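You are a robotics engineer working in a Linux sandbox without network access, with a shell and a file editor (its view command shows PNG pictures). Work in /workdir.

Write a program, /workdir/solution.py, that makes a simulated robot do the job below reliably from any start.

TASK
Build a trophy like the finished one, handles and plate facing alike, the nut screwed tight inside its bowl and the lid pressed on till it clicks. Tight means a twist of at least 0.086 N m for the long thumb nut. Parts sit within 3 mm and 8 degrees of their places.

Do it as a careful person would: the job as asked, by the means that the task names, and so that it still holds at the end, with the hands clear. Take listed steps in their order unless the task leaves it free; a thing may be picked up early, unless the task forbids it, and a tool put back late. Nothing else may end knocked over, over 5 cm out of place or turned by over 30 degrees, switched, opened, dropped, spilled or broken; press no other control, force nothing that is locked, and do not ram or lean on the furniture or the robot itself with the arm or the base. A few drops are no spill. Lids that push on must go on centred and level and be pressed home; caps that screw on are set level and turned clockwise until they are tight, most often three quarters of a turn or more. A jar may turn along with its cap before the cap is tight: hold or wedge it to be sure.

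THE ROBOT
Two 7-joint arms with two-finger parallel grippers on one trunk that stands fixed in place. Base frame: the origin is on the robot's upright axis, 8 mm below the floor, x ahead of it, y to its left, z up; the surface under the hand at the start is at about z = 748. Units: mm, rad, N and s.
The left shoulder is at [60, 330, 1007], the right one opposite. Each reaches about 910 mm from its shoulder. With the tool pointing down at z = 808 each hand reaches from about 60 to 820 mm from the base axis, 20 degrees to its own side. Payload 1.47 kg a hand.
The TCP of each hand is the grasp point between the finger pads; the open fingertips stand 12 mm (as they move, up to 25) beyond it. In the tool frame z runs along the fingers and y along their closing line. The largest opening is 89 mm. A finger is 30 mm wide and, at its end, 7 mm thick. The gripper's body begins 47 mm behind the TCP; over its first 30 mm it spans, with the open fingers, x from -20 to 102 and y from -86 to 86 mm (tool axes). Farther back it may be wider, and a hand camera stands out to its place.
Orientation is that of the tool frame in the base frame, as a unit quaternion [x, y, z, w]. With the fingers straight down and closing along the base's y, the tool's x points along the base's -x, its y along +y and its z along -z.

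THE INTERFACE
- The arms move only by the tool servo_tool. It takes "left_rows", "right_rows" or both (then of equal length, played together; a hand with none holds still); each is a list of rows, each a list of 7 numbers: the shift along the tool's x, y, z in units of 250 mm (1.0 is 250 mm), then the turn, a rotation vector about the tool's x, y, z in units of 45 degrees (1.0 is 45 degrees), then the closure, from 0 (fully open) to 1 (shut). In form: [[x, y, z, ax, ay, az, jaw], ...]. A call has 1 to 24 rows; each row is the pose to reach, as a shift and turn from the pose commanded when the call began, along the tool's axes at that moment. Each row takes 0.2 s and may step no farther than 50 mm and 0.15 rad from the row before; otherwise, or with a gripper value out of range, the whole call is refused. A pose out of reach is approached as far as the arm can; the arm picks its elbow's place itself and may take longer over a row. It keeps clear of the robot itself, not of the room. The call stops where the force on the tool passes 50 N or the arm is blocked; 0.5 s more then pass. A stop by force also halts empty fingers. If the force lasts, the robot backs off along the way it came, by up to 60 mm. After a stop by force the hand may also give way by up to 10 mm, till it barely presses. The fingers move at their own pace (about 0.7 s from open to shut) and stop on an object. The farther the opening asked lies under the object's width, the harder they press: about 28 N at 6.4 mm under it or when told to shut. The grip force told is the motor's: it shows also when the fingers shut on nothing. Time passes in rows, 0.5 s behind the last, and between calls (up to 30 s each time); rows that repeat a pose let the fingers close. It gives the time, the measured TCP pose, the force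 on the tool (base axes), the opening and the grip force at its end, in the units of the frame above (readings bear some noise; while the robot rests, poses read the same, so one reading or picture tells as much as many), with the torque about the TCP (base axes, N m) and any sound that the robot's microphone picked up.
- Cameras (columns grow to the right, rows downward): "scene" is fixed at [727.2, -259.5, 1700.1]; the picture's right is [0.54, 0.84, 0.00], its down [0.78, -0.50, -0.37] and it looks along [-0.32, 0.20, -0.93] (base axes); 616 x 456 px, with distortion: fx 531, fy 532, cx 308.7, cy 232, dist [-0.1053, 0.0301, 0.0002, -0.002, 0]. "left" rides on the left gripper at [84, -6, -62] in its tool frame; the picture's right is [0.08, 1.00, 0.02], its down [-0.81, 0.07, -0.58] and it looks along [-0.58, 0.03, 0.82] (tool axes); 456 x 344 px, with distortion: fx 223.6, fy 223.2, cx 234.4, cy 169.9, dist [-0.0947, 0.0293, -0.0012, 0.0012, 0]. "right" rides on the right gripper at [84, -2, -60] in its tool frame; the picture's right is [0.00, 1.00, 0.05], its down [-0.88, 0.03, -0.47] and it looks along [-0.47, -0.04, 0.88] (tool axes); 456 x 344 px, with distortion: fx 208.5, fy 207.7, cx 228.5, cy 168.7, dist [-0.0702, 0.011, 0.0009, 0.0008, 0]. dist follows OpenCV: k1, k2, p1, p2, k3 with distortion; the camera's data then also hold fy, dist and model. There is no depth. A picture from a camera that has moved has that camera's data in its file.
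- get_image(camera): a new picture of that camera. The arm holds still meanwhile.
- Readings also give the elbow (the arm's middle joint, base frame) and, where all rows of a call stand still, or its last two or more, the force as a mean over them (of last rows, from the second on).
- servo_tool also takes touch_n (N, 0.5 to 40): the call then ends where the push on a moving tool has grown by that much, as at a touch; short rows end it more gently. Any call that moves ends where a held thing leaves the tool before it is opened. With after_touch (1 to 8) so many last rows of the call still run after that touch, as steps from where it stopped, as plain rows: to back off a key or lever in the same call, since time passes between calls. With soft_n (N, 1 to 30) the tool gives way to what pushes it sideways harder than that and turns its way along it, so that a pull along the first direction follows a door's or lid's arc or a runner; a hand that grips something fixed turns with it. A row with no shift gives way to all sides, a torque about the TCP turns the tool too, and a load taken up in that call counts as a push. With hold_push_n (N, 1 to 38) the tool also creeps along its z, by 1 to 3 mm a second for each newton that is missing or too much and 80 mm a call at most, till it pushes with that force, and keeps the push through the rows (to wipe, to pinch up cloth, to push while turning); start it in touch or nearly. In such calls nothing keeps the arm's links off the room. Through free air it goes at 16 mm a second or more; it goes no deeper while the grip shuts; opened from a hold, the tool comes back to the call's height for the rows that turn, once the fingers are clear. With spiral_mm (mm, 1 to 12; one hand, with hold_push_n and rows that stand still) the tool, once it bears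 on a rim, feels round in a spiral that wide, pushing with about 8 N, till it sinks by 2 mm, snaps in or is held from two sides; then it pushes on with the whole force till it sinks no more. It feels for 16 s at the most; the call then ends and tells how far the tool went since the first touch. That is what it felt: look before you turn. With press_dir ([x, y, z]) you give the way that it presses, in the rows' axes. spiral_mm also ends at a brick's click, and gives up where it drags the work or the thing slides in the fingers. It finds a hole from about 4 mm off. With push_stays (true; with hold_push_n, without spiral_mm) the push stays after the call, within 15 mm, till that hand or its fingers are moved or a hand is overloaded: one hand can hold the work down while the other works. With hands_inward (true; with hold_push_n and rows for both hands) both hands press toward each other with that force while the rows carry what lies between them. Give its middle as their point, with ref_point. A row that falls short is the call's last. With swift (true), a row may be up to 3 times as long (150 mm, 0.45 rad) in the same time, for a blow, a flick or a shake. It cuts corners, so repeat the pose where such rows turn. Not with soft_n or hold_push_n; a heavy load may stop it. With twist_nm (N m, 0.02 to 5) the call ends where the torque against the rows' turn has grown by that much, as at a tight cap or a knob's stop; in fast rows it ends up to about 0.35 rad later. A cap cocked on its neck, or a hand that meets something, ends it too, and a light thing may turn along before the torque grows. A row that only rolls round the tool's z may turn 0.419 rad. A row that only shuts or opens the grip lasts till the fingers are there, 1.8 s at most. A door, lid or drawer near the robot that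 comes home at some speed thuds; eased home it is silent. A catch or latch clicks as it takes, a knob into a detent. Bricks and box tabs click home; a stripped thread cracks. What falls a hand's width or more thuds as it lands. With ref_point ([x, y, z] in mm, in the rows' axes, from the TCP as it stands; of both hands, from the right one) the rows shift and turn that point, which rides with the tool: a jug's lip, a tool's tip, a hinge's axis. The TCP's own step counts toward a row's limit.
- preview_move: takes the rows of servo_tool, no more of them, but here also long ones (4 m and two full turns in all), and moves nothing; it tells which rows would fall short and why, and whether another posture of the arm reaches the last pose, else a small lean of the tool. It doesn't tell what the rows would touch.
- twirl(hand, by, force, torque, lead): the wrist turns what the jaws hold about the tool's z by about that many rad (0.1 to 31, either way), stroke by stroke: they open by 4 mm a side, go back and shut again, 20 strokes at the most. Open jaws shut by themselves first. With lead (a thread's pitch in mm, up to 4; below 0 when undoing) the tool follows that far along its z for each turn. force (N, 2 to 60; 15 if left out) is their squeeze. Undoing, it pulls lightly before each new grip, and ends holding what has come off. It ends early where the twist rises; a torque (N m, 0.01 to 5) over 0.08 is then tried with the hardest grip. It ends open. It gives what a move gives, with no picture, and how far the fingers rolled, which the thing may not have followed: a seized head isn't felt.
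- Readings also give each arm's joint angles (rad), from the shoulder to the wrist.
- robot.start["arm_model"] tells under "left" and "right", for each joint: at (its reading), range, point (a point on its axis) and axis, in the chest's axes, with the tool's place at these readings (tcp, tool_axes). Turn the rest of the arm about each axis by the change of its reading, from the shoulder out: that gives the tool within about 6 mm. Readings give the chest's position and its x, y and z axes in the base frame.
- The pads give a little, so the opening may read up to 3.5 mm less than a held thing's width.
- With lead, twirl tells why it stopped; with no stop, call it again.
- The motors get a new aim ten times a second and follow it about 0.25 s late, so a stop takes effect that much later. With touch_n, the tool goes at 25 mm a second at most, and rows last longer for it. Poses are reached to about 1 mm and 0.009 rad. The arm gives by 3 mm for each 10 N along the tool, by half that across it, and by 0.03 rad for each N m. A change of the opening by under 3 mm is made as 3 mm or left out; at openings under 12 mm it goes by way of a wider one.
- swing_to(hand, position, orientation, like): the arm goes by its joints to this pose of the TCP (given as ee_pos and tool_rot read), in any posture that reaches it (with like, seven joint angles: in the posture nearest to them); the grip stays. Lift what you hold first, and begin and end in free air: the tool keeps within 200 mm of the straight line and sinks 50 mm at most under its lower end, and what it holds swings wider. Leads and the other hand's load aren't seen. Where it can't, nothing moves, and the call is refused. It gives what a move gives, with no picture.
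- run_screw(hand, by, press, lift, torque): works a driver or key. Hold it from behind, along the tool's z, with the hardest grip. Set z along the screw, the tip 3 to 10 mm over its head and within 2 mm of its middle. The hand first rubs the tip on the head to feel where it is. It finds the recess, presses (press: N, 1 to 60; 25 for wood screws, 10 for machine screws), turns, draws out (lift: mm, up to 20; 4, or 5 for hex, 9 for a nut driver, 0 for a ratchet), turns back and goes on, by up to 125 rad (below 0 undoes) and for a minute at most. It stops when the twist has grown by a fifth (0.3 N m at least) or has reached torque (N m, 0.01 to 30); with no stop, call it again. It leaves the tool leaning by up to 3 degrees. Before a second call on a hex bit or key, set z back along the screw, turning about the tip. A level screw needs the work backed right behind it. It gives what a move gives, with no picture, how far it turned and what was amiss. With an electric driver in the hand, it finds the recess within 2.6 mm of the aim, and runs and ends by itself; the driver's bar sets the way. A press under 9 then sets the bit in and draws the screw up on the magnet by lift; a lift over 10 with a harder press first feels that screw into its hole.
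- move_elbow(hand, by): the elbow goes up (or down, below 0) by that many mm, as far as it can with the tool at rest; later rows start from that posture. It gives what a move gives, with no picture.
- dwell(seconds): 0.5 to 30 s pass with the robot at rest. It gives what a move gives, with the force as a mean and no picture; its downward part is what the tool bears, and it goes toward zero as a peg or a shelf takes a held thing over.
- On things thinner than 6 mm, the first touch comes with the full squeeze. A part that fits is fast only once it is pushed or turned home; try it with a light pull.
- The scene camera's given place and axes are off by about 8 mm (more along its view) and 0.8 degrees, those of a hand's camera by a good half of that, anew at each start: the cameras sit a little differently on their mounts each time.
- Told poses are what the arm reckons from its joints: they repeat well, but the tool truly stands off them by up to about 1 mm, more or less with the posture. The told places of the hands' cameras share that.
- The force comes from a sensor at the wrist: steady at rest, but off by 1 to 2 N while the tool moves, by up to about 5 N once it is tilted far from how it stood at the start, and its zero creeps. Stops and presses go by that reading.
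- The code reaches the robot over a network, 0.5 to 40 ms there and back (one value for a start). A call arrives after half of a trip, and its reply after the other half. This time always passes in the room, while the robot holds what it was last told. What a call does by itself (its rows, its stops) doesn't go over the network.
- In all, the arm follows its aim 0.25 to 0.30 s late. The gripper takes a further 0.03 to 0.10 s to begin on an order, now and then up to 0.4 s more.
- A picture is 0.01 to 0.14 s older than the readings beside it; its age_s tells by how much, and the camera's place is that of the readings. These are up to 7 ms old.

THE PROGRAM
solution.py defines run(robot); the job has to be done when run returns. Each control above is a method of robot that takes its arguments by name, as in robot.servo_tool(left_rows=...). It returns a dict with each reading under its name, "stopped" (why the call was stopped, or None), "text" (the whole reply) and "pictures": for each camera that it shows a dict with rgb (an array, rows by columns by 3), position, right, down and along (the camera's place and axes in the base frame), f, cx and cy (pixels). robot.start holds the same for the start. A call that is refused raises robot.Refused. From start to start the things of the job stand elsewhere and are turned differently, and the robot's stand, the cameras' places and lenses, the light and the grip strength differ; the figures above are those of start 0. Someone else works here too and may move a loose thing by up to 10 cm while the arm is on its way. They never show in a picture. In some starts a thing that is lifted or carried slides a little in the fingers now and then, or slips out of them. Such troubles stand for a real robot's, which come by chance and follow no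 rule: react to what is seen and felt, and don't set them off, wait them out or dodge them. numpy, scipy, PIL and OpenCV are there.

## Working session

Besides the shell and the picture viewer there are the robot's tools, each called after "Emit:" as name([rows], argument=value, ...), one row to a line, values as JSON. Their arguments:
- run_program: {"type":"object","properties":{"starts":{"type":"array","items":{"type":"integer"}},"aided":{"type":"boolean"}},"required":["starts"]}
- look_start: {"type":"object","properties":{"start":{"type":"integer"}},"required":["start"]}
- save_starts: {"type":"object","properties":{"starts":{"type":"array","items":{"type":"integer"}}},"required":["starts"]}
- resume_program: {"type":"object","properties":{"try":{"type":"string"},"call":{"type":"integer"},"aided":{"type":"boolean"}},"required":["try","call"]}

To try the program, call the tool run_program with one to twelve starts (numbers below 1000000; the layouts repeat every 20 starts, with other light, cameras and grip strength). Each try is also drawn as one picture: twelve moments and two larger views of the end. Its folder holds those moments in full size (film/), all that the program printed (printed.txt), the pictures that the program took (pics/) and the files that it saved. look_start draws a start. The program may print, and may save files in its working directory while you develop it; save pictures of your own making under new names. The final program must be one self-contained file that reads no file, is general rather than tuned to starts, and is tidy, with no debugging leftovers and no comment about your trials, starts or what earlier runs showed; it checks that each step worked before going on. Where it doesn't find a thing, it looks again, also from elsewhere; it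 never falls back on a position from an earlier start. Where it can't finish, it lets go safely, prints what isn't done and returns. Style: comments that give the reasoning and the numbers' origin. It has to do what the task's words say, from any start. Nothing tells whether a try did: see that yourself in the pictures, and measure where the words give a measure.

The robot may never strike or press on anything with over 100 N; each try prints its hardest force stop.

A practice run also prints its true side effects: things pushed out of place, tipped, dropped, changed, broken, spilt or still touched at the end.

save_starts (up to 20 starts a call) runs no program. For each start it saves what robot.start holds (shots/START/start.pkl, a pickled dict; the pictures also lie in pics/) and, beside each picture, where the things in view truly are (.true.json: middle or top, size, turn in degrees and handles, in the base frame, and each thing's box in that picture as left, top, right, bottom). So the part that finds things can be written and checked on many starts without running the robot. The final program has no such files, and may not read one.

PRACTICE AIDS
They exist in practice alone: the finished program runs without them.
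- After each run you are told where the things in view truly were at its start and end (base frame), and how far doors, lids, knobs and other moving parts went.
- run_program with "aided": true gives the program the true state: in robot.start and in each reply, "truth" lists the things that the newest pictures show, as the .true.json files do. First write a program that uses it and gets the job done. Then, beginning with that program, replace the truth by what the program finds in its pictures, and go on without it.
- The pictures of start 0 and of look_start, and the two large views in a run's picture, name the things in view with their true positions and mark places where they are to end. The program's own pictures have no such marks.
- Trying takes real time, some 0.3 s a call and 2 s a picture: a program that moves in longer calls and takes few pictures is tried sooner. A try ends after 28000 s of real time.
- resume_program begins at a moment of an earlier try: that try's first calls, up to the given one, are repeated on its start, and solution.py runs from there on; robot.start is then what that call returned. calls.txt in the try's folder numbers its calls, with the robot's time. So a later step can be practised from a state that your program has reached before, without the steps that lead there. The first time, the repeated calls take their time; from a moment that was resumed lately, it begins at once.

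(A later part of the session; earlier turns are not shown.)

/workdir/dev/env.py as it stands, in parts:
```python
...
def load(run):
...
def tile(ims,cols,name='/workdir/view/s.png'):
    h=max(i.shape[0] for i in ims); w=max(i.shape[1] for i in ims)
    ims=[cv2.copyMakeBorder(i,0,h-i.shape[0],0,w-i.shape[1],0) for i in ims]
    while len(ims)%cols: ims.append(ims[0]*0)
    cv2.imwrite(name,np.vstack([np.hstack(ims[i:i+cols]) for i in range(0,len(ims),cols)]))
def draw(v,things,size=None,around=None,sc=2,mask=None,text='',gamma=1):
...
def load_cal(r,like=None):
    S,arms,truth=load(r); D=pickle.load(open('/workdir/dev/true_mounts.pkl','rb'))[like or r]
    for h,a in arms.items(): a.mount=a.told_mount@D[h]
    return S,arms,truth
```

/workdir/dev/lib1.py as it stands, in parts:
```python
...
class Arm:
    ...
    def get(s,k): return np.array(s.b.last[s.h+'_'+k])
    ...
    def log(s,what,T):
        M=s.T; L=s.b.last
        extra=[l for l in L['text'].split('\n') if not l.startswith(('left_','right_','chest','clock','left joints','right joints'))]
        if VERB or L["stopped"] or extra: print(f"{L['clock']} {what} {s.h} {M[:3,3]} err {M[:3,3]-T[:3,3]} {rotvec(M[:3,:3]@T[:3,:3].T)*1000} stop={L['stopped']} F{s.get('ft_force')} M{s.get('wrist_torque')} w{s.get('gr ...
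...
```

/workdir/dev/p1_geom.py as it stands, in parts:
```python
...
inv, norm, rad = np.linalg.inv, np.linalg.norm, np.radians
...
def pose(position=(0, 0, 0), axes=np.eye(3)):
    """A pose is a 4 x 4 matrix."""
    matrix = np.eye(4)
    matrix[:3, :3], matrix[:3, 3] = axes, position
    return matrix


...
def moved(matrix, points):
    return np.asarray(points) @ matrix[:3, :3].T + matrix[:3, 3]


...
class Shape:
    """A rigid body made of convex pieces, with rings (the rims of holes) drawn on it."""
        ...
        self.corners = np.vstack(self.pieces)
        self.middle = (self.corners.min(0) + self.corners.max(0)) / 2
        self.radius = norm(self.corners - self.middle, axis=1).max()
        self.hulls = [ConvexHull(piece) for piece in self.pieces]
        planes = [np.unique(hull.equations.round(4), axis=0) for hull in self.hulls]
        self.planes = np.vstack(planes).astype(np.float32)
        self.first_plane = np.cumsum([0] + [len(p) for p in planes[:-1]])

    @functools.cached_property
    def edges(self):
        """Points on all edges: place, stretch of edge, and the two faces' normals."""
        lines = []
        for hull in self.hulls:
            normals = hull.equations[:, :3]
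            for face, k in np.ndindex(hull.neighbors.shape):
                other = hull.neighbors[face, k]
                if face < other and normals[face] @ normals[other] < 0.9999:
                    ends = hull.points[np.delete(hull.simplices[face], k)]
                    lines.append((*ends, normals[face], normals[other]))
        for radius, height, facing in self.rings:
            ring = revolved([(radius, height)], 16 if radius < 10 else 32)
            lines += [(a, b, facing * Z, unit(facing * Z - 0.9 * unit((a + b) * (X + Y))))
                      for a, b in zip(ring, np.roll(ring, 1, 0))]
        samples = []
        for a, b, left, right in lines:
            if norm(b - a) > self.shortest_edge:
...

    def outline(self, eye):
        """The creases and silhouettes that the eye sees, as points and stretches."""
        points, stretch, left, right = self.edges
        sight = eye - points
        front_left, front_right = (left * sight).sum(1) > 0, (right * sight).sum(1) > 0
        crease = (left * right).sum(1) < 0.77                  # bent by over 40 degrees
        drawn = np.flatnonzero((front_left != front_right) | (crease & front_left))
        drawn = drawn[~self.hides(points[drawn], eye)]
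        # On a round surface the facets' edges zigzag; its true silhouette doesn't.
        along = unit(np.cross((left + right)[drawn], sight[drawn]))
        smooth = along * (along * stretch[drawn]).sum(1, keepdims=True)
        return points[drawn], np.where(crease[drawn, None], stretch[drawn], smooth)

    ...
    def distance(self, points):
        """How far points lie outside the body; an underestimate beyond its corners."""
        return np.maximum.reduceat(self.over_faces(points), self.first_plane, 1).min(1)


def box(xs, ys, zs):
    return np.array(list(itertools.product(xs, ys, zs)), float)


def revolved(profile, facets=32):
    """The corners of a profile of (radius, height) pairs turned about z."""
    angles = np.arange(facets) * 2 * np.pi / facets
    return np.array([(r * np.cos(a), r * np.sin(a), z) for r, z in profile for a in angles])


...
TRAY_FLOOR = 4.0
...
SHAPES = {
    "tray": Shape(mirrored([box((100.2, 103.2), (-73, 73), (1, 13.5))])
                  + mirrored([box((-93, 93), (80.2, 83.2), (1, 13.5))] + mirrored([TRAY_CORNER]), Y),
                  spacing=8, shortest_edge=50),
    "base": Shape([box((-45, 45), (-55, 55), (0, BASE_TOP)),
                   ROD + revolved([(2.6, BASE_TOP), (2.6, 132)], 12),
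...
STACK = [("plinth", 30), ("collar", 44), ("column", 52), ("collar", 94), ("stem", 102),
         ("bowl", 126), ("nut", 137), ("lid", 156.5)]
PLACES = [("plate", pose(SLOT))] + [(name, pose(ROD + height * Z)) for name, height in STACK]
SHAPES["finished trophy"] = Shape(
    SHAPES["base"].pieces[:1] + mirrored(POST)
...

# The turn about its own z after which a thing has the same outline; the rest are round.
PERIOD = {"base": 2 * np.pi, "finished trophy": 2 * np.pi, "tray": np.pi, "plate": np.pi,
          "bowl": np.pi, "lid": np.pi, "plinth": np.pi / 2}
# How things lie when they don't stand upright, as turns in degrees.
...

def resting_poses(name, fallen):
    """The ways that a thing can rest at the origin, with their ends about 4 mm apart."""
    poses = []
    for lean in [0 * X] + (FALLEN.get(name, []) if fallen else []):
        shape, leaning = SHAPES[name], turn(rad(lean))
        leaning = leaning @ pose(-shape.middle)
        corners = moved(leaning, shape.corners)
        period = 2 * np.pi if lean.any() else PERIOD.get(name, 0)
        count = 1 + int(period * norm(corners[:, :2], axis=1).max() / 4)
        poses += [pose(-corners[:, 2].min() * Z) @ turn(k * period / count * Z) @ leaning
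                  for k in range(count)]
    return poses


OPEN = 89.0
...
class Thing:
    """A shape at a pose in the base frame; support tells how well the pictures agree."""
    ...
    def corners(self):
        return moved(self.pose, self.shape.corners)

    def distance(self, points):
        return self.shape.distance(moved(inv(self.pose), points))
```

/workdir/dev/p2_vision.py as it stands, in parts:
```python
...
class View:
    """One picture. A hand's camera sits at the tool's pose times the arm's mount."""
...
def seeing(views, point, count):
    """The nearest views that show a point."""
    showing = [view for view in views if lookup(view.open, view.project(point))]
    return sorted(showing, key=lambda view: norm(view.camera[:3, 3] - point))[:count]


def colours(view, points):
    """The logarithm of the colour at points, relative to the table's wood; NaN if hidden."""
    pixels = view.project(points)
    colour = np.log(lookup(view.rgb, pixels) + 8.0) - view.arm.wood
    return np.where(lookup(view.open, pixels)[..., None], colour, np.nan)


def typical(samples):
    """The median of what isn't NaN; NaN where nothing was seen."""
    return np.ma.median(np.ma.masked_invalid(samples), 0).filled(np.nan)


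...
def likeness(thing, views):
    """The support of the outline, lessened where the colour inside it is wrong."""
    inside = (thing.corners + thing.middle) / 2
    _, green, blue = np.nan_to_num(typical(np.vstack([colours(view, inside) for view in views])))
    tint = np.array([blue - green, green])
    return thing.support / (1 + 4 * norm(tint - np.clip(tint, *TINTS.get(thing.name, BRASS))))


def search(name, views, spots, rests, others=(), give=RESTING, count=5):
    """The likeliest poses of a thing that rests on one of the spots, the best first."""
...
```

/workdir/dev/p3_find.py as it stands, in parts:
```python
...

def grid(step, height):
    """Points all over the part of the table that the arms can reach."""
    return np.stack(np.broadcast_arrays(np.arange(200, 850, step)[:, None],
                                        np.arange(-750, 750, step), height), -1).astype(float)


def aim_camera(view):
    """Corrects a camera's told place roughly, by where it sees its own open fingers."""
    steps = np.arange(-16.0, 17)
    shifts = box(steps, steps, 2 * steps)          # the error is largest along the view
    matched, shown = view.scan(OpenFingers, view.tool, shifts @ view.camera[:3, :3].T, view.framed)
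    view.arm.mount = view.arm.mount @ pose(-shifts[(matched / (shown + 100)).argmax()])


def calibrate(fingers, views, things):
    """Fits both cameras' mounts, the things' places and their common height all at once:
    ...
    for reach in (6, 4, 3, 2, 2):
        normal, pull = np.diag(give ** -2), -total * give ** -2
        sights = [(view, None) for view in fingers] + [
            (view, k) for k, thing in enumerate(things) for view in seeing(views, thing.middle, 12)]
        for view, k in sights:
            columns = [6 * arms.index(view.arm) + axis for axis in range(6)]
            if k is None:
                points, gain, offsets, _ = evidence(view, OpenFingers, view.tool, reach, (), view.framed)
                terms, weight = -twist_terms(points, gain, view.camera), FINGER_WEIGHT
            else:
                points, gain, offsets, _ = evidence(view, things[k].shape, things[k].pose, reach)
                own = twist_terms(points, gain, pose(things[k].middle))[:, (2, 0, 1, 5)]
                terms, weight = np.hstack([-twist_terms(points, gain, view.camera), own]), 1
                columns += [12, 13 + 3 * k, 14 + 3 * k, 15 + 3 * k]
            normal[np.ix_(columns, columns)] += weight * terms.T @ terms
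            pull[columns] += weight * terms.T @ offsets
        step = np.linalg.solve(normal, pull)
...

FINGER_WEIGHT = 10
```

```bash
cd /workdir && cat dev/env.py dev/t4.py dev/lib1.py
```

```text
import sys,pickle,time,glob,os,json
_d='/workdir/dev/'
for _f in sorted(glob.glob(_d+'p[0-9]_*.py')): exec(compile(open(_f).read(),_f,'exec'))
np.set_printoptions(suppress=True,precision=2,linewidth=200)
class FakeArm: pass
NAMES={'marble trophy base':'base','trophy plate':'plate','trophy plinth':'plinth','trophy collar':'collar','trophy column':'column','trophy stem':'stem','trophy bowl':'bowl','long thumb nut':'nut','star lid':'lid','finished trophy':'finished trophy','red trophy parts tray':'tray','blue trophy parts tray':'tray'}
def truth_thing(t):
    n=NAMES[t['name']]; T=pose(t['centre'])@turn(Z*rad(t['yaw']))
    if t['tilt']>45: T=T@turn(Y*np.pi/2)
    return Thing(n,T@pose(-SHAPES[n].middle))
def load(run):
    S=pickle.load(open(run+'/shots.pkl','rb')); arms={}; truth={}
    for s in S:
        for t in s.get('truth') or []:
            if t['name'] in NAMES: truth.setdefault((t['name'],round(t['centre'][1]/50) if 'collar' in t['name'] else 0),truth_thing(t))
        h=s['cam']
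        if h=='scene': continue
        if h not in arms:
            a=arms[h]=FakeArm(); a.name=h; a.told_mount=inv(s['T'][h])@told_pose(s['pic']); a.mount=a.told_mount.copy()
        s['v']=View(s['pic'],arms[h],s['width'][h])
    return S,arms,list(truth.values())
def tile(ims,cols,name='/workdir/view/s.png'):
    h=max(i.shape[0] for i in ims); w=max(i.shape[1] for i in ims)
    ims=[cv2.copyMakeBorder(i,0,h-i.shape[0],0,w-i.shape[1],0) for i in ims]
    while len(ims)%cols: ims.append(ims[0]*0)
    cv2.imwrite(name,np.vstack([np.hstack(ims[i:i+cols]) for i in range(0,len(ims),cols)]))
def draw(v,things,size=None,around=None,sc=2,mask=None,text='',gamma=1):
    im=v.rgb[:,:,::-1].copy(); o=np.zeros(2); out=(int(im.shape[1]*sc),int(im.shape[0]*sc))
    if around is not None:
        p=v.project(around); c=(p.min(0)+p.max(0))/2; r=(p.max(0)-p.min(0)).max()/2+6; sc=size/2/r; o=c-r; out=(size,size)
    im=cv2.warpAffine(im,np.array([[sc,0,-o[0]*sc],[0,sc,-o[1]*sc]]),out,flags=cv2.INTER_CUBIC)
    im=(255*(im/255.)**gamma).astype(np.uint8)
    for t in things:
        for p in v.outline(t.shape,t.pose,[x for x in things if x is not t],mask)[1]:
            cv2.circle(im,tuple(np.int32((p-o)*sc*8)),8,(0,255,0),-1,cv2.LINE_AA,3)
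    cv2.putText(im,text,(3,14),0,.5,(255,255,0),1)
    return im
def true_cal(S,arms,truth,names=('base','plinth','column','collar','bowl','plate'),verbose=False):
    "mounts from the true places"
    T=[t for t in truth if t.name in names]
    for h,a in arms.items():
        V=[s['v'] for s in S if s['cam']==h and s['tag']=='cal']
        if not V: continue
        for reach in (6,5,4,3,2,2,1.5):
            A=[];B=[]
            for v in V:
                for t in T:
                    p,g,o,l=evidence(v,t.shape,t.pose,reach); A.append(-twist_terms(p,g,v.camera)); B.append(o)
            A=np.vstack(A);B=np.concatenate(B); x=np.linalg.solve(A.T@A+np.diag(1/np.square([4]*3+[.01]*3)),A.T@B)
            a.mount=a.mount@pose(x[:3])@turn(x[3:])
        D=inv(a.told_mount)@a.mount
        if verbose: print(h,D[:3,3],np.degrees(turn_of(D)))
def finger_views():
    V=[]
    for p,t,m in pickle.load(open('/workdir/dev/fingers.pkl','rb')):
        a=FakeArm(); a.told_mount,a.mount=t,m; v=View(p,a,88.8); v.tool=np.eye(4); V.append(v)
    return V
def load_cal(r,like=None):
    S,arms,truth=load(r); D=pickle.load(open('/workdir/dev/true_mounts.pkl','rb'))[like or r]
    for h,a in arms.items(): a.mount=a.told_mount@D[h]
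    return S,arms,truth
exec(open('/workdir/dev/env.py').read())
from multiprocessing import Pool
cv2.setNumThreads(1)
def one(r):
    S,arms,truth=load(r); V=[s['v'] for s in S if s['tag']=='cal']; F=[]; out=[r[-2:]]; t0=time.time()
    G=grid(4,745)
    for h,a in arms.items():
        s=[s for s in S if s['cam']==h and s['tag']=='cal']
        F.append(View(dict(s[0]['pic'],rgb=np.mean([x['pic']['rgb'] for x in s],0).astype(np.uint8)),a,OPEN)); aim_camera(F[-1])
        a.wood=0; a.wood=typical(np.vstack([colours(x['v'],G[60:130:3,60:-60:3].reshape(-1,3)) for x in s]))
    M=np.nan_to_num(typical([colours(v,G) for v in V])); trays=[]
    for w in ((1,-1,0),(-1,0,1)):
        k=cv2.blur(M@w,(35,35)).argmax(); c=G.reshape(-1,3)[k]; g=np.arange(-32,33,4.)
        sp=box(g,g,np.arange(-18,19,6.))+c
        trays+=search('tray',V,sp,resting_poses('tray',False),give=UPRIGHT,count=1)
    z=np.mean([t.pose[2,3] for t in trays])
    for t in trays: t.pose[2,3]=z
    z+=calibrate(F,V,trays); zt=[t for t in truth if t.name=='tray'][0]
    zt=[t for s in S for t in s['truth'] if 'marble' in t['name']][0]['foot_top_z'][0]
    err=lambda t:min([norm((t.middle-u.middle)[:2]) for u in truth if u.name==t.name])
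    out.append(f"z {z-zt:.1f} "+' '.join(f"{t.support:.2f}/{err(t):.1f}" for t in trays)+f" t{time.time()-t0:.0f}")
    G=grid(3,z).reshape(-1,3); G=G[np.min([norm(G-t.middle,axis=1) for t in trays],0)<300]; ins=np.zeros(len(G),bool)
    for t in trays: ins|=(abs(moved(inv(t.pose),G))[:,:2]<(103,83)).all(1)
    G[ins,2]+=4; found=[]
    for name in ('base','bowl','lid','plinth','column','collar','collar','stem','plate','nut'):
        t0=time.time(); C=search(name,V,G[~ins] if name=='base' else G,resting_poses(name,name=='nut'),found+[t for t in truth if 'finis' in t.name])
        good=[c for c in C if err(c)<5]; bad=[c for c in C if err(c)>=5]
        out.append(f"{name} "+(f"{good[0].support:.2f}/{err(good[0]):.1f}" if good else 'MISS')+(f" x{bad[0].support:.2f}" if bad else '')+f" t{time.time()-t0:.0f}")
        if good: found.append(good[0])
    return ' | '.join(out),[(t.name,tint(t,seeing(V,t.middle,5))) for t in found]
R=list(pickle.load(open('dev/true_mounts.pkl','rb')))[:int(sys.argv[1])]; T=[]
for o,t in Pool(2).imap(one,R): print(o,flush=True); T+=t
for n in dict(T): x=np.array([t for k,t in T if k==n]); print(n,x.min(0),x.max(0))
import numpy as np, pickle, cv2, time
from scipy.spatial.transform import Rotation as Rot
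rad=np.radians; VERB=0
np.set_printoptions(suppress=True,precision=2,linewidth=200)
def rot(v): return cv2.Rodrigues(np.asarray(v,float))[0]
def rotvec(R): return Rot.from_matrix(R).as_rotvec()
def pose(p=(0,0,0),R=np.eye(3)):
    T=np.eye(4); T[:3,:3]=R; T[:3,3]=p; return T
inv=np.linalg.inv
def tool(p,yaw,tilt=0.): return pose(p,rot([0,0,yaw])@np.diag([1.,-1,-1])@rot([0,tilt,0]))
def tip(w): return 12+np.sqrt(55**2-(w/2-9)**2)-42.04
class Arm:
    def __init__(s,bot,h):
        s.b=bot; s.h=h; st=bot.r.start; m=st['arm_model'][h]
        C=np.array(st['chest axes']).T; c=np.array(st['chest position'])
        s.at=np.array(m['at']); s.lim=np.array(m['range']); s.pt=np.array(m['point'])@C.T+c; s.ax=np.array(m['axis'])@C.T
        s.T0=pose(C@m['tcp']+c,C@np.array(m['tool_axes']).T)
        s.jaw=0. if st[h+'_finger_force']<3 else 1.; s.side=1 if h=='left' else -1; s.C=s.T
    def get(s,k): return np.array(s.b.last[s.h+'_'+k])
    @property
    def T(s): return pose(s.get('ee_pos'),Rot.from_quat(s.get('tool_rot')).as_matrix())
    def fk(s,q):
        R=np.eye(3); t=np.zeros(3); P=[];A=[]
        for i in range(7):
            P.append(R@s.pt[i]+t); A.append(R@s.ax[i])
            Ri=rot(s.ax[i]*(q[i]-s.at[i])); t=t+R@(s.pt[i]-Ri@s.pt[i]); R=R@Ri
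        return pose(t,R)@s.T0,np.array(P),np.array(A)
    def az(s,p): return np.arctan2(p[1]-s.pt[0,1],p[0]-s.pt[0,0])
    def ik(s,T,q=None):
        if q is None:
            a=s.az(T[:3,3]-247*T[:3,2]); yaw=np.arctan2(T[0,1],-T[1,1])
            q=np.array([a*s.ax[0,2],0,0,1.9,0,1.2,s.side*((yaw-a+np.pi)%(2*np.pi)-np.pi)])
        q=q.copy(); W=np.array([1,1,.15,1,1,1,1])
        for it in range(40):
            F,P,A=s.fk(q)
            e=np.r_[(T[:3,3]-F[:3,3])/300,rotvec(T[:3,:3]@F[:3,:3].T)]
            if np.abs(e).max()<1e-3: return q
            J=np.c_[np.cross(A,F[:3,3]-P)/300,A].T*W
            d=W*(J.T@np.linalg.solve(J@J.T+1e-3*np.eye(6),e))
            q=np.clip(q+d/max(1,np.abs(d).max()/.4),s.lim[:,0]+.05,s.lim[:,1]-.05)
    def log(s,what,T):
        M=s.T; L=s.b.last
        extra=[l for l in L['text'].split('\n') if not l.startswith(('left_','right_','chest','clock','left joints','right joints'))]
        if VERB or L["stopped"] or extra: print(f"{L['clock']} {what} {s.h} {M[:3,3]} err {M[:3,3]-T[:3,3]} {rotvec(M[:3,:3]@T[:3,:3].T)*1000} stop={L['stopped']} F{s.get('ft_force')} M{s.get('wrist_torque')} w{s.get('grip_width')} g{s.get('finger_force')} q{s.get('joint angles')}",extra or '')
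    def swing(s,T):
        q=s.ik(T)
        if q is None: print('no ik',T[:3,3]); return False
        try: s.b.last=s.b.r.swing_to(hand=s.h,position=T[:3,3].tolist(),orientation=Rot.from_matrix(T[:3,:3]).as_quat().tolist(),like=q.tolist())
        except s.b.r.Refused as e: print('refused',e); return False
        s.log('swing',T); s.C=T
        return True
    def go(s,T=None,width=None,step=45,astep=.14,hold=0,**kw):
        if width is not None: s.jaw=1-width/89
        if T is None: T=s.C
        D=inv(s.C)@T; d=D[:3,3]; w=rotvec(D[:3,:3])
        n=min(24-hold,max(1,int(np.ceil(max(np.linalg.norm(d)/step,np.linalg.norm(w)/astep)))))
        rows=[[*(d*k/n/250),*(w*k/n/(np.pi/4)),s.jaw] for k in range(1,n+1)]
        rows+=[rows[-1]]*hold
        s.b.last=s.b.r.servo_tool(**{s.h+'_rows':np.array(rows).tolist()},**kw)
        st=s.b.last['stopped']
        if st and "row's line" in s.b.last['text']:
            u=T[:3,3]-s.C[:3,3]; k=u@(s.T[:3,3]-s.C[:3,3])/max(u@u,1e-6); s.C=s.C@pose(d*k,rot(w*k))
        elif st or 'hold_push_n' in kw or 'soft_n' in kw: s.C=s.T
        else: s.C=T
        s.log('go',T); return s.b.last
    def call(s,name,**kw):
        s.b.last=getattr(s.b.r,name)(hand=s.h,**kw); s.log(name,s.C); s.C=s.T
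    def by(s,d,**kw): return s.go(pose(d)@s.C,**kw)
    def lookpose(s,target,dist,yaw,tilt):
        T=tool([0,0,0],rad(yaw),rad(tilt)); d=np.array([-.5,0,.866])
        T[:3,3]=np.array(target)-T[:3,:3]@(np.array([89,0,-63])+d*dist); return T
    def look(s,target,dist,yaw,tilt,tag='',top=1010):
        T=s.lookpose(target,dist,yaw,tilt); U=T.copy(); U[2,3]=max(U[2,3],top)
        if s.swing(U):
            s.go(T); s.snap(tag); s.go(U)
    def snap(s,tag=''): return s.b.snap(s.h,tag)
class Bot:
    def __init__(s,robot):
        s.r=robot; s.last=robot.start; s.shots=[]
        s.L=Arm(s,'left'); s.R=Arm(s,'right')
    def snap(s,cam,tag=''):
        o=s.r.get_image(camera=cam); pic=o['pictures'][cam]
        s.shots.append(dict(pic=pic,cam=cam,tag=tag,truth=o.get('truth'),T={'left':s.L.T,'right':s.R.T},width={h:s.last[h+'_grip_width'] for h in ('left','right')},q={h:s.last[h+'_joint angles'] for h in ('left','right')}))
        return o
    def save(s):
        pickle.dump(s.shots,open('shots.pkl','wb'))

CAL=[(380,470,1030,0,30),(380,250,1030,0,30),(380,30,1030,0,30),(560,120,1030,-90,10),(520,200,1030,-175,10),(560,330,1030,90,10)]
def park(a): a.swing(tool([300,a.side*520,1100],a.side*.6))
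def survey(a):
    s=a.side
    for (x,y,z,yaw,tilt) in CAL:
        if a.swing(tool([x,s*y,z],s*rad(yaw),rad(tilt))): a.snap('cal')
```

```bash
cd /workdir && cat dev/x_head.py; cat solution.py | tail -80; cat shots/0/*scene*.true.json | head -c 3500; ls shots/0 shots/0/pics
```

```text
VERB=1
def run(robot):
    b=Bot(robot); L,R=b.L,b.R
    z=743; B=np.array([501,15,z]); by=rad(-128); u=lambda a:np.array([np.cos(a),np.sin(a),0])
    rod=B+14*u(by+np.pi/2)
    up=lambda T,h=1000: pose([0,0,h-T[2,3]])@T
    def at(p,w,yaw,tilt=0,off=0): return tool(p,yaw,tilt)@pose([off,0,-tip(w)])
    def show(o,*names):
        print('   TRUTH',[(t['name'].split()[-1],t['centre'],t['yaw'],t['tilt']) for t in o['truth'] if any(n in t['name'] for n in names)])
    def pick(a,name,p,w,yaw,tilt=0,off=0,gap=16):
        print('PICK',p)
        T=at(p,w,yaw,tilt,off); a.go(width=min(89,w+gap)); a.swing(up(T)); a.go(pose([0,0,70])@T)
        t=min([t for t in a.snap('look')['truth'] if name in t['name']],key=lambda t:np.hypot(*(np.array(t['centre'][:2])-p[:2])))
        T=at([*t['centre'][:2],p[2]],w,yaw,tilt,off); a.go(pose([0,0,70])@T)
        a.go(pose([0,0,22])@T); a.go(T,touch_n=8); a.go(width=0); a.go(up(T))
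        extra=[l for l in L['text'].split('\n') if not l.startswith(('left_','right_','chest','clock','left joints','right joints'))]
        if VERB or L["stopped"] or extra: print(f"{L['clock']} {what} {s.h} {M[:3,3]} err {M[:3,3]-T[:3,3]} {rotvec(M[:3,:3]@T[:3,:3].T)*1000} stop={L['stopped']} F{s.get('ft_force')} M{s.get('wrist_torque')} w{s.get('grip_width')} g{s.get('finger_force')} q{s.get('joint angles')}",extra or '')
    def swing(s,T):
        q=s.ik(T)
        if q is None: print('no ik',T[:3,3]); return False
        try: s.b.last=s.b.r.swing_to(hand=s.h,position=T[:3,3].tolist(),orientation=Rot.from_matrix(T[:3,:3]).as_quat().tolist(),like=q.tolist())
        except s.b.r.Refused as e: print('refused',e); return False
        s.log('swing',T); s.C=T
        return True
    def go(s,T=None,width=None,step=45,astep=.14,hold=0,**kw):
        if width is not None: s.jaw=1-width/89
        if T is None: T=s.C
        D=inv(s.C)@T; d=D[:3,3]; w=rotvec(D[:3,:3])
        n=min(24-hold,max(1,int(np.ceil(max(np.linalg.norm(d)/step,np.linalg.norm(w)/astep)))))
        rows=[[*(d*k/n/250),*(w*k/n/(np.pi/4)),s.jaw] for k in range(1,n+1)]
        rows+=[rows[-1]]*hold
        s.b.last=s.b.r.servo_tool(**{s.h+'_rows':np.array(rows).tolist()},**kw)
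        st=s.b.last['stopped']
        if st and "row's line" in s.b.last['text']:
            u=T[:3,3]-s.C[:3,3]; k=u@(s.T[:3,3]-s.C[:3,3])/max(u@u,1e-6); s.C=s.C@pose(d*k,rot(w*k))
        elif st or 'hold_push_n' in kw or 'soft_n' in kw: s.C=s.T
        else: s.C=T
        s.log('go',T); return s.b.last
    def call(s,name,**kw):
        s.b.last=getattr(s.b.r,name)(hand=s.h,**kw); s.log(name,s.C); s.C=s.T
    def by(s,d,**kw): return s.go(pose(d)@s.C,**kw)
    def lookpose(s,target,dist,yaw,tilt):
        T=tool([0,0,0],rad(yaw),rad(tilt)); d=np.array([-.5,0,.866])
        T[:3,3]=np.array(target)-T[:3,:3]@(np.array([89,0,-63])+d*dist); return T
    def look(s,target,dist,yaw,tilt,tag='',top=1010):
        T=s.lookpose(target,dist,yaw,tilt); U=T.copy(); U[2,3]=max(U[2,3],top)
        if s.swing(U):
            s.go(T); s.snap(tag); s.go(U)
    def snap(s,tag=''): return s.b.snap(s.h,tag)
class Bot:
    def __init__(s,robot):
        s.r=robot; s.last=robot.start; s.shots=[]
        s.L=Arm(s,'left'); s.R=Arm(s,'right')
    def snap(s,cam,tag=''):
        o=s.r.get_image(camera=cam); pic=o['pictures'][cam]
        s.shots.append(dict(pic=pic,cam=cam,tag=tag,truth=o.get('truth'),T={'left':s.L.T,'right':s.R.T},width={h:s.last[h+'_grip_width'] for h in ('left','right')},q={h:s.last[h+'_joint angles'] for h in ('left','right')}))
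        return o
    def save(s):
        pickle.dump(s.shots,open('shots.pkl','wb'))

CAL=[(380,470,1030,0,30),(380,250,1030,0,30),(380,30,1030,0,30),(560,120,1030,-90,10),(520,200,1030,-175,10),(560,330,1030,90,10)]
def park(a): a.swing(tool([300,a.side*520,1100],a.side*.6))
def survey(a):
    s=a.side
    for (x,y,z,yaw,tilt) in CAL:
        if a.swing(tool([x,s*y,z],s*rad(yaw),rad(tilt))): a.snap('cal')
VERB=1
def run(robot):
    b=Bot(robot); L,R=b.L,b.R
    z=743; B=np.array([501,15,z]); by=rad(-128); u=lambda a:np.array([np.cos(a),np.sin(a),0])
    rod=B+14*u(by+np.pi/2)
    up=lambda T,h=1000: pose([0,0,h-T[2,3]])@T
    def at(p,w,yaw,tilt=0,off=0): return tool(p,yaw,tilt)@pose([off,0,-tip(w)])
    def show(o,*names):
        print('   TRUTH',[(t['name'].split()[-1],t['centre'],t['yaw'],t['tilt']) for t in o['truth'] if any(n in t['name'] for n in names)])
    def pick(a,name,p,w,yaw,tilt=0,off=0,gap=16):
        print('PICK',p)
        T=at(p,w,yaw,tilt,off); a.go(width=min(89,w+gap)); a.swing(up(T)); a.go(pose([0,0,70])@T)
        t=min([t for t in a.snap('look')['truth'] if name in t['name']],key=lambda t:np.hypot(*(np.array(t['centre'][:2])-p[:2])))
        T=at([*t['centre'][:2],p[2]],w,yaw,tilt,off); a.go(pose([0,0,70])@T)
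        a.go(pose([0,0,22])@T); a.go(T,touch_n=8); a.go(width=0); a.go(up(T))
    yaws=lambda: [t['yaw'] for t in L.snap()['truth'] if any(n in t['name'] for n in ('nut','bowl','base'))]
    tz=lambda: float(L.get('wrist_torque')[2])
    L.go(L.C@pose(R=rot([0,0,-1.5])),astep=.4); print('zero',tz())
    for k in range(8):
        L.go(width=0); r=[tz(),float(L.get('grip_width'))]
        for j in range(3): L.go(L.C@pose(R=rot([0,0,.03]))); r.append(tz())
        L.go(width=26); print(k,r,yaws())
    L.go(width=0); r=[]
    for j in range(20): L.go(L.C@pose(R=rot([0,0,.04]))); r.append(tz())
    print(r,yaws()); L.go(width=26)
    for t in (.15,.2):
        L.call('twirl',by=3,force=60,torque=t,lead=1.0); print(t,b.last['text'].split('\n')[-4:],yaws())
VERB=0
Arm.log=lambda *a:None
shots/0:
pics
start.pkl

shots/0/pics:
000_left.json
000_left.png
000_left.true.json
000_right.json
000_right.png
000_right.true.json
000_scene.json
000_scene.png
000_scene.true.jsoncat: 'shots/0/*scene*.true.json': No such file or directory
```

View /workdir/start0/pics/000_scene.png

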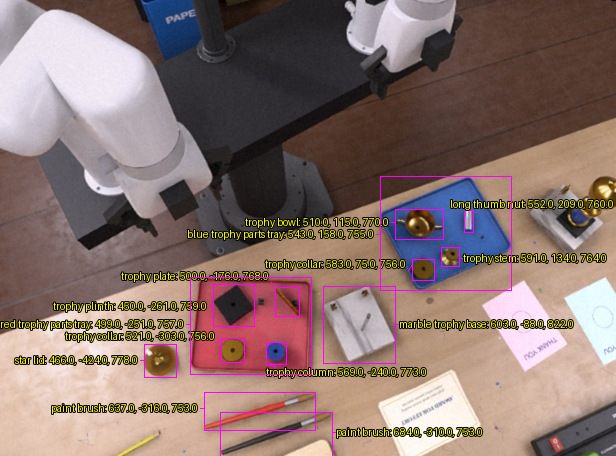

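```bash
cd /workdir && cat > dev/layouts.py <<'EOF'
import json,glob
def layout(k):
    T={}
    for f in sorted(glob.glob(f'/workdir/shots/{k}/pics/*.true.json')):
        d=json.load(open(f)); d=d if isinstance(d,list) else d.get('things',d)
        for t in d: T.setdefault((t['name'],round(t['centre'][1]/30) if 'collar' in t['name'] or 'brush' in t['name'] else 0),t)
    return list(T.values())
if __name__=='__main__':
    print(layout(0)[0])
    for k in range(20):
        L=layout(k)
        print(k,' '.join(f"{(t['name'].split()[0] if 'tray' in t['name'] or 'finis' in t['name'] else t['name'].split()[-1])[:4]}({t['centre'][0]:.0f},{t['centre'][1]:.0f}{','+str(round(t['yaw'])) if any(n in t['name'] for n in ('base','plate','nut')) else ''})" for t in sorted(L,key=lambda t:t['name']) if any(n in t['name'] for n in ('base','plate','nut','lid','tray','finis'))))
EOF
python3 dev/layouts.py
```

```text
{'name': 'marble trophy base', 'centre': [603.0, -88.0, 822.0], 'size': [90.0, 110.0, 149.0], 'yaw': -99.0, 'tilt': 0, 'foot_top_z': [748.0, 896.0], 'box': [111, 152, 159, 209]}
0 blue(543,158) nut(552,209,-40) base(603,-88,-99) red(499,-251) lid(466,-424) plat(500,-176,-170)
1 blue(567,168) nut(472,-397,-9) base(624,-101,-5) red(470,-232) lid(612,113) plat(516,-262,145)
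2 blue(390,258) fini(443,509) nut(379,194,56) base(471,63,-14) red(499,-127) lid(539,-295) plat(550,-146,159)
3 blue(517,-241) fini(638,430) nut(522,-390,167) base(489,-22,56) red(539,188) lid(533,-318) plat(561,132,-178)
4 nut(439,-283,11) base(423,71,-130) red(458,-133) lid(459,269) plat(480,-185,14)
5 blue(480,280) nut(436,-279,-177) base(513,73,11) red(442,-122) lid(508,-304) plat(482,-158,-53)
6 blue(478,-322) fini(690,268) nut(458,-393,-168) base(611,-125,-150) red(548,102) lid(528,-354) plat(556,59,159)
7 blue(581,264) nut(556,303,69) base(568,40,-172) red(592,-140) lid(610,-301) plat(543,-117,172)
8 blue(426,-303) fini(574,284) nut(427,-372,180) base(545,-130,159) red(517,85) lid(419,-479) plat(555,18,-165)
9 blue(511,-209) fini(607,440) nut(479,-377,122) base(569,-12,134) red(563,216) lid(532,-253) plat(569,169,87)
10 blue(500,156) nut(595,-416,178) base(460,-45,-165) red(472,-252) lid(539,124) plat(502,-315,102)
11 blue(572,73) nut(601,-500,112) base(548,-127,-1) red(592,-329) lid(594,8) plat(625,-394,-11)
12 blue(485,-100) fini(465,567) nut(537,-113,31) base(555,123,-152) red(470,322) lid(570,-228) plat(503,311,-83)
13 blue(509,216) nut(610,-334,29) base(609,-8,75) red(544,-218) lid(482,260) plat(497,-158,77)
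14 blue(459,239) nut(430,190,-11) base(501,15,-128) red(437,-162) lid(509,178) plat(442,-238,13)
15 blue(472,320) nut(614,-251,167) base(567,127,139) red(496,-95) lid(524,-264) plat(445,-40,-16)
16 blue(514,-114) fini(497,519) nut(573,-264,-78) base(465,122,93) red(486,317) lid(555,-154) plat(495,261,-160)
17 blue(441,-273) fini(655,376) nut(425,-348,148) base(563,-82,-114) red(538,133) lid(471,-447) plat(556,91,-76)
18 blue(622,101) nut(567,-476,120) base(696,-93,-59) red(539,-274) lid(585,145) plat(502,-249,-82)
19 blue(543,356) fini(556,614) nut(564,445,-22) base(629,160,53) red(631,-63) lid(648,-218) plat(591,-9,-150)
```

```bash
cd /workdir
python3 - <<'EOF'
import re
p='/workdir/dev/p1_geom.py'; s=open(p).read()
old=s[s.index('SHAPES["finished trophy"] = Shape('):s.index('# The turn about its own z')]
new='''# The finished trophy is known by its round parts, and kept clear of however it is turned.
SHAPES["finished trophy"] = Shape([piece + height * Z for name, height in STACK[1:] if name != "nut"
                                   for piece in SHAPES[name].pieces if len(piece) > 16], spacing=4)
SHAPES["keep-out"] = Shape([revolved([(83, 0), (83, 30), (66, 62)]),
                            revolved([(46, 0), (46, 165), (18, 220)])])

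'''
s=s.replace(old,new)
s=s.replace('''PERIOD = {"base": 2 * np.pi, "finished trophy": 2 * np.pi, "tray": np.pi, "plate": np.pi,
          "bowl": np.pi, "lid": np.pi, "plinth": np.pi / 2}''','''PERIOD = {"base": 2 * np.pi, "tray": np.pi, "plate": np.pi, "bowl": np.pi, "lid": np.pi,
          "plinth": np.pi / 2}''')
s=s.replace('''    def outline(self, eye):
        """The creases''','''    @functools.cached_property
    def skin(self):
        """Points about 3 mm apart along the corners and diagonals of all faces."""
        points = np.vstack([np.linspace(a, b, 2 + int(norm(b - a) / 3))
                            for hull in self.hulls for face in hull.points[hull.simplices]
                            for a, b in itertools.combinations(face, 2)])
        return points[np.unique(points // 2, axis=0, return_index=True)[1]]

    def outline(self, eye):
        """The creases''')
s=s.replace("def resting_poses(name, fallen):","def resting_poses(name, fallen=False):")
open(p,'w').write(s)
p='/workdir/dev/p3_find.py'; s=open(p).read()
s=s.replace('''

FINGER_WEIGHT = 10
''','\n').replace("FINGER_WEIGHT","10")
s=s.rstrip('\n')+'''


class Bench:
    """The table and the things on it, as the pictures show them."""

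    def __init__(self, fingers, views):
        self.views, self.table = views, NOMINAL_TABLE
        self.trays, self.parts, self.built, self.keep_out, self.base = [], [], [], [], None
        for view in fingers:
            aim_camera(view)
            own = [other for other in views if other.arm is view.arm]
            spots = grid(12, self.table)[20:45].reshape(-1, 3)       # mostly bare wood
            view.arm.wood += typical(np.vstack([colours(other, spots) for other in own]))
        self.find_trays()
        self.table = np.mean([tray.pose[2, 3] for tray in self.trays])
        for tray in self.trays:
            tray.pose[2, 3] = self.table
        self.table += calibrate(fingers, views, self.trays)
        self.take_stock()
        sharp = [part for part in self.parts if part.name in ("plinth", "collar", "column", "bowl")]
        self.table += calibrate(fingers, views, [self.base] + sharp)
        for thing in self.trays + self.parts:
            thing.pose[2, 3] += (self.table if thing in self.trays else self.floor(thing.middle[None])[0, 2]) - (thing.pose[2, 3] if thing in self.trays else thing.corners[:, 2].min())
            fit(thing, seeing(views, thing.middle, 8))

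    def find_trays(self):
        """The reddest and the bluest patch give the trays, and their rims the table's height."""
        spots, steps = grid(4, self.table), np.arange(-30.0, 31, 3)
        mosaic = np.nan_to_num(typical([colours(view, spots) for view in self.views]))
        self.trays = []
        for hue in ((1, -1, 0), (-1, 0, 1)):
            middle = spots.reshape(-1, 3)[cv2.blur(mosaic @ hue, (35, 35)).argmax()]
            self.trays += search("tray", self.views, middle + box(steps, steps, steps[3:-3]),
                                 resting_poses("tray"), give=UPRIGHT, count=1)

    def floor(self, points):
        """The points moved up or down onto the surface that things rest on there."""
        points = points * (X + Y) + self.table * Z
        for tray in self.trays:
            inside = (abs(moved(inv(tray.pose), points))[:, :2] < (103, 83)).all(1)
            points[inside, 2] = self.table + TRAY_FLOOR
        return points

    def spots(self):
        """Where a thing might rest, apart from those already found."""
        spots = self.floor(grid(3, self.table).reshape(-1, 3))
        spots = spots[np.min([norm(spots - tray.middle, axis=1) for tray in self.trays], 0) < 330]
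        for thing in self.keep_out:
            spots = spots[thing.distance(spots + Z) > 0]
        return spots

    def take_stock(self):
        views, self.log = self.views, []
        found = search("finished trophy", views, grid(3, self.table).reshape(-1, 3), [pose()], self.trays)
        self.log.append(found)
        self.keep_out = [Thing("keep-out", thing.pose) for thing in found[:1] if thing.support > 0.4]
        known = self.trays + self.keep_out
        for name in ("base", "bowl", "lid", "plinth", "column", "collar", "collar", "stem", "plate", "nut"):
            found = search(name, views, self.spots(), resting_poses(name, name == "nut"), known)
            self.log.append(found)
            known = known + found[:1]
        self.base, *self.parts = known[-10:]
'''
s=s.replace('def grid(step','NOMINAL_TABLE = 745.0      # the robot stands up to about 15 mm higher or lower than this\n\n\ndef grid(step',1)
open(p,'w').write(s)
EOF
cat > dev/t4.py <<'EOF'
exec(open('/workdir/dev/env.py').read())
from multiprocessing import Pool
cv2.setNumThreads(1)
def one(r):
    S,arms,truth=load(r); V=[s['v'] for s in S if s['tag']=='cal']; F=[]; out=[r[-2:]]; t0=time.time()
    for h,a in arms.items():
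        s=[s for s in S if s['cam']==h and s['tag']=='cal']; a.wood=0
        F.append(View(dict(s[0]['pic'],rgb=np.mean([x['pic']['rgb'] for x in s],0).astype(np.uint8)),a,OPEN))
    b=Bench(F,V)
    zt=[t for s in S for t in s['truth'] if 'marble' in t['name']][0]['foot_top_z'][0]
    err=lambda t:min([norm((t.middle-u.middle)[:2]) for u in truth if u.name==t.name]+[999])
    out.append(f"z {b.table-zt:.1f} "+' '.join(f"{t.support:.2f}/{err(t):.1f}" for t in b.trays)+f" t{time.time()-t0:.0f}")
    for C in b.log:
        lim=20 if 'fini' in C[0].name else 5
        good=[c for c in C if err(c)<lim]; bad=[c for c in C if err(c)>=lim]
        out.append(f"{C[0].name[:4]} "+('' if good and good[0] is C[0] else 'WRONG ')+(f"{good[0].support*100:.0f}/{err(good[0]):.1f}" if good else 'MISS')+(f" x{bad[0].support*100:.0f}" if bad else ''))
    return '|'.join(out)
R=list(pickle.load(open('dev/true_mounts.pkl','rb')))[:int(sys.argv[1])]; T=[]
for o in Pool(2).imap(one,R): print(o,flush=True)
EOF
export OMP_NUM_THREADS=1 OPENBLAS_NUM_THREADS=1; time python3 dev/t4.py 14
```

```text
21|z -0.3 0.71/0.8 0.64/1.8 t49|fini 54/12.8 x25|base 60/1.3 x27|bowl 63/0.7 x20|lid 64/1.0 x26|plin 82/1.1 x32|colu 77/0.5 x6|coll 84/0.6 x48|coll 84/0.6 x48|stem 71/0.7 x27|plat WRONG MISS x49|nut 51/1.1 x41
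22|z -0.3 0.70/1.5 0.64/3.2 t48|fini 54/13.3 x30|base 56/0.5 x27|bowl 66/0.4 x16|lid 71/0.7 x22|plin 86/0.6 x51|colu 87/0.7 x5|coll 78/1.1 x33|coll 80/0.3 x33|stem 64/0.6 x21|plat 76/0.7 x36|nut 41/1.5 x35
24|z -0.1 0.62/2.8 0.61/0.8 t43|fini 55/12.1 x38|base 58/0.4 x23|bowl 54/1.4 x20|lid 62/0.2 x22|plin 82/0.6 x32|colu 78/0.4 x6|coll 81/0.7 x27|coll 80/0.5 x27|stem 61/0.8 x24|plat WRONG MISS x51|nut 49/4.3 x46
27|z 0.6 0.50/8.3 0.59/1.8 t41|fini 53/12.4 x34|base 51/1.1 x32|bowl 58/2.7 x25|lid 65/1.0 x19|plin 83/0.4 x48|colu 81/0.6 x11|coll 76/0.5 x29|coll 78/0.7 x29|stem 63/1.2 x23|plat WRONG MISS x55|nut WRONG 39/3.8 x44
28|z -0.1 0.50/10.3 0.72/0.5 t43|fini 57/14.2 x30|base 60/0.6 x26|bowl 61/0.4 x22|lid 61/1.0 x21|plin 83/0.2 x41|colu 77/0.2 x5|coll 86/0.6 x35|coll 86/0.6 x35|stem 64/0.6 x22|plat WRONG MISS x66|nut WRONG 37/1.0 x37
29|z 0.9 0.67/1.6 0.62/2.3 t47|fini 56/13.3 x20|base 61/1.5 x25|bowl 61/1.1 x21|lid 64/1.7 x18|plin 80/1.3 x37|colu 86/0.7 x9|coll 84/1.3 x22|coll 84/1.3 x22|stem 69/2.0 x26|plat WRONG MISS x51|nut WRONG MISS x48
30|z -0.1 0.71/1.9 0.69/1.4 t46|fini 58/13.4 x25|base 63/0.2 x26|bowl 63/0.9 x16|lid 57/1.0 x24|plin 85/0.9 x35|colu 87/1.5 x6|coll 86/0.7 x25|coll 86/0.7 x25|stem 69/0.5 x30|plat 79/1.4 x40|nut 59/1.0 x52
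31|z 0.1 0.64/1.3 0.60/1.4 t46|fini 58/13.8 x32|base 63/0.2 x26|bowl 58/0.5 x17|lid 59/0.1 x21|plin 83/0.4 x34|colu 86/0.5 x8|coll 83/0.4 x29|coll 83/0.4 x29|stem 70/0.5 x25|plat WRONG MISS x64|nut WRONG MISS x34
38|z -0.4 0.69/1.7 0.37/26.7 t41|fini 56/15.5 x33|base 61/1.4 x25|bowl 60/1.3 x19|lid 56/0.2 x28|plin 86/0.7 x38|colu 80/0.7 x7|coll 81/0.7 x26|coll 81/0.8 x26|stem 61/0.5 x32|plat WRONG MISS x69|nut WRONG MISS x45
39|z -0.9 0.55/4.0 0.37/12.5 t40|fini WRONG MISS x58|base 47/0.9 x24|bowl 58/0.9 x20|lid 60/0.9 x19|plin 81/0.2 x34|colu 71/0.6 x7|coll 68/1.4 x44|coll 75/0.6 x44|stem 58/1.0 x21|plat WRONG MISS x46|nut WRONG 37/2.9 x55
t0|z -0.9 0.63/1.0 0.50/10.6 t43|fini 56/13.6 x28|base 64/0.9 x32|bowl 65/1.2 x23|lid 69/1.2 x27|plin 78/0.8 x58|colu 86/0.5 x5|coll 88/1.1 x47|coll 88/1.1 x47|stem 69/0.8 x21|plat WRONG MISS x67|nut 44/1.2 x39
13|z -0.3 0.72/0.2 0.69/0.8 t43|fini 67/13.8 x30|base 64/0.5 x26|bowl 66/0.3 x14|lid 62/1.0 x18|plin 81/0.6 x40|colu 84/0.6 x20|coll 91/0.4 x36|coll 91/0.4 x36|stem 76/0.3 x27|plat 73/0.6 x52|nut WRONG MISS x53
t5|z -0.0 0.60/4.0 0.69/2.1 t37|fini 59/12.5 x25|base 63/0.8 x22|bowl 68/1.4 x19|lid 64/0.5 x29|plin 86/1.4 x54|colu 78/1.2 x5|coll 84/1.4 x63|coll 81/1.2 x63|stem 68/1.5 x39|plat WRONG MISS x66|nut WRONG MISS x43
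t6|z -0.1 0.69/1.7 0.65/1.8 t39|fini 55/14.1 x19|base 60/0.5 x23|bowl 54/0.8 x19|lid 55/1.1 x26|plin 78/1.0 x48|colu 78/0.5 x7|coll 75/0.6 x25|coll 75/0.6 x25|stem 58/1.5 x27|plat WRONG MISS x56|nut WRONG MISS x37
real	5m7.273s
user	9m55.691s
sys	0m2.035s
```

```bash
cd /workdir && cat > dev/t5.py <<'EOF'
exec(open('/workdir/dev/env.py').read())
from multiprocessing import Pool
cv2.setNumThreads(1)
def truebench(r,skip=('plate','nut')):
    S,arms,truth=load_cal(r); V=[s['v'] for s in S if s['tag']=='cal']
    b=Bench.__new__(Bench); b.views=V
    b.table=[t for s in S for t in s['truth'] if 'marble' in t['name']][0]['foot_top_z'][0]-.2
    for a in arms.values():
        a.wood=0; a.wood=typical(np.vstack([colours(v,grid(12,745)[20:45].reshape(-1,3)) for v in V if v.arm is a]))
    b.trays=[t for t in truth if t.name=='tray']
    for t in b.trays: t.pose[2,3]=b.table; fit(t,seeing(V,t.middle,8),reaches=(2,2))
    b.keep_out=[Thing('keep-out',pose([*t.middle[:2],b.table])) for t in truth if 'fini' in t.name]
    b.base=[t for t in truth if t.name=='base'][0]; b.built=[]
    b.parts=[t for t in truth if t.name not in ('tray','base','finished trophy')+skip]
    return b,truth
def one(r):
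    b,truth=truebench(r); name=sys.argv[2]; T=[t for t in truth if t.name==name][0]
    known=b.trays+b.keep_out+b.parts+[b.base]+[t for t in truth if t.name=='plate' and name=='nut']
    C=search(name,b.views,b.spots(),resting_poses(name,name=='nut'),known,count=int(sys.argv[3]))
    V=seeing(b.views,T.middle,8); fit(T,V,others=known); 
    ims=[]
    for c in [T]+C[:1]:
        for v in seeing(b.views,c.middle,5): ims.append(draw(v,[c],110,c.middle+box((-35,35),(-35,35),(0,)),text=f'{c.support:.2f}'))
    return f"{r[-2:]} true {T.support:.2f} {likeness(T,V):.2f} "+' '.join(f"{c.support:.2f}/{norm(c.middle-T.middle):.0f}" for c in C[:6]),ims
if __name__=='__main__' and 't5' in sys.argv[0]:
    R=list(pickle.load(open('dev/true_mounts.pkl','rb')))[:int(sys.argv[1])]; I=[]
    for o,ims in Pool(2).imap(one,R): print(o,flush=True); I+=ims
    tile(I,10)
EOF
export OMP_NUM_THREADS=1 OPENBLAS_NUM_THREADS=1; time python3 dev/t5.py 8 plate 20
```

```text
21 true 0.72 0.72 0.55/284 0.46/413 0.43/470 0.42/431 0.42/432 0.42/448
22 true 0.74 0.74 0.73/0 0.42/141 0.37/142 0.36/149 0.35/148 0.35/106
24 true 0.75 0.75 0.74/0 0.55/243 0.54/258 0.51/276 0.45/147 0.43/175
27 true 0.73 0.73 0.73/0 0.65/331 0.62/311 0.61/272 0.61/288 0.57/242
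28 true 0.66 0.66 0.65/0 0.65/419 0.64/441 0.60/377 0.57/453 0.55/400
29 true 0.71 0.71 0.72/0 0.56/380 0.49/166 0.48/160 0.47/158 0.46/155
30 true 0.80 0.80 0.80/0 0.56/20 0.44/166 0.43/242 0.43/131 0.43/174
31 true 0.67 0.67 0.60/296 0.57/279 0.56/226 0.56/235 0.56/222 0.56/245
real	0m14.843s
user	0m28.282s
sys	0m0.355s
```

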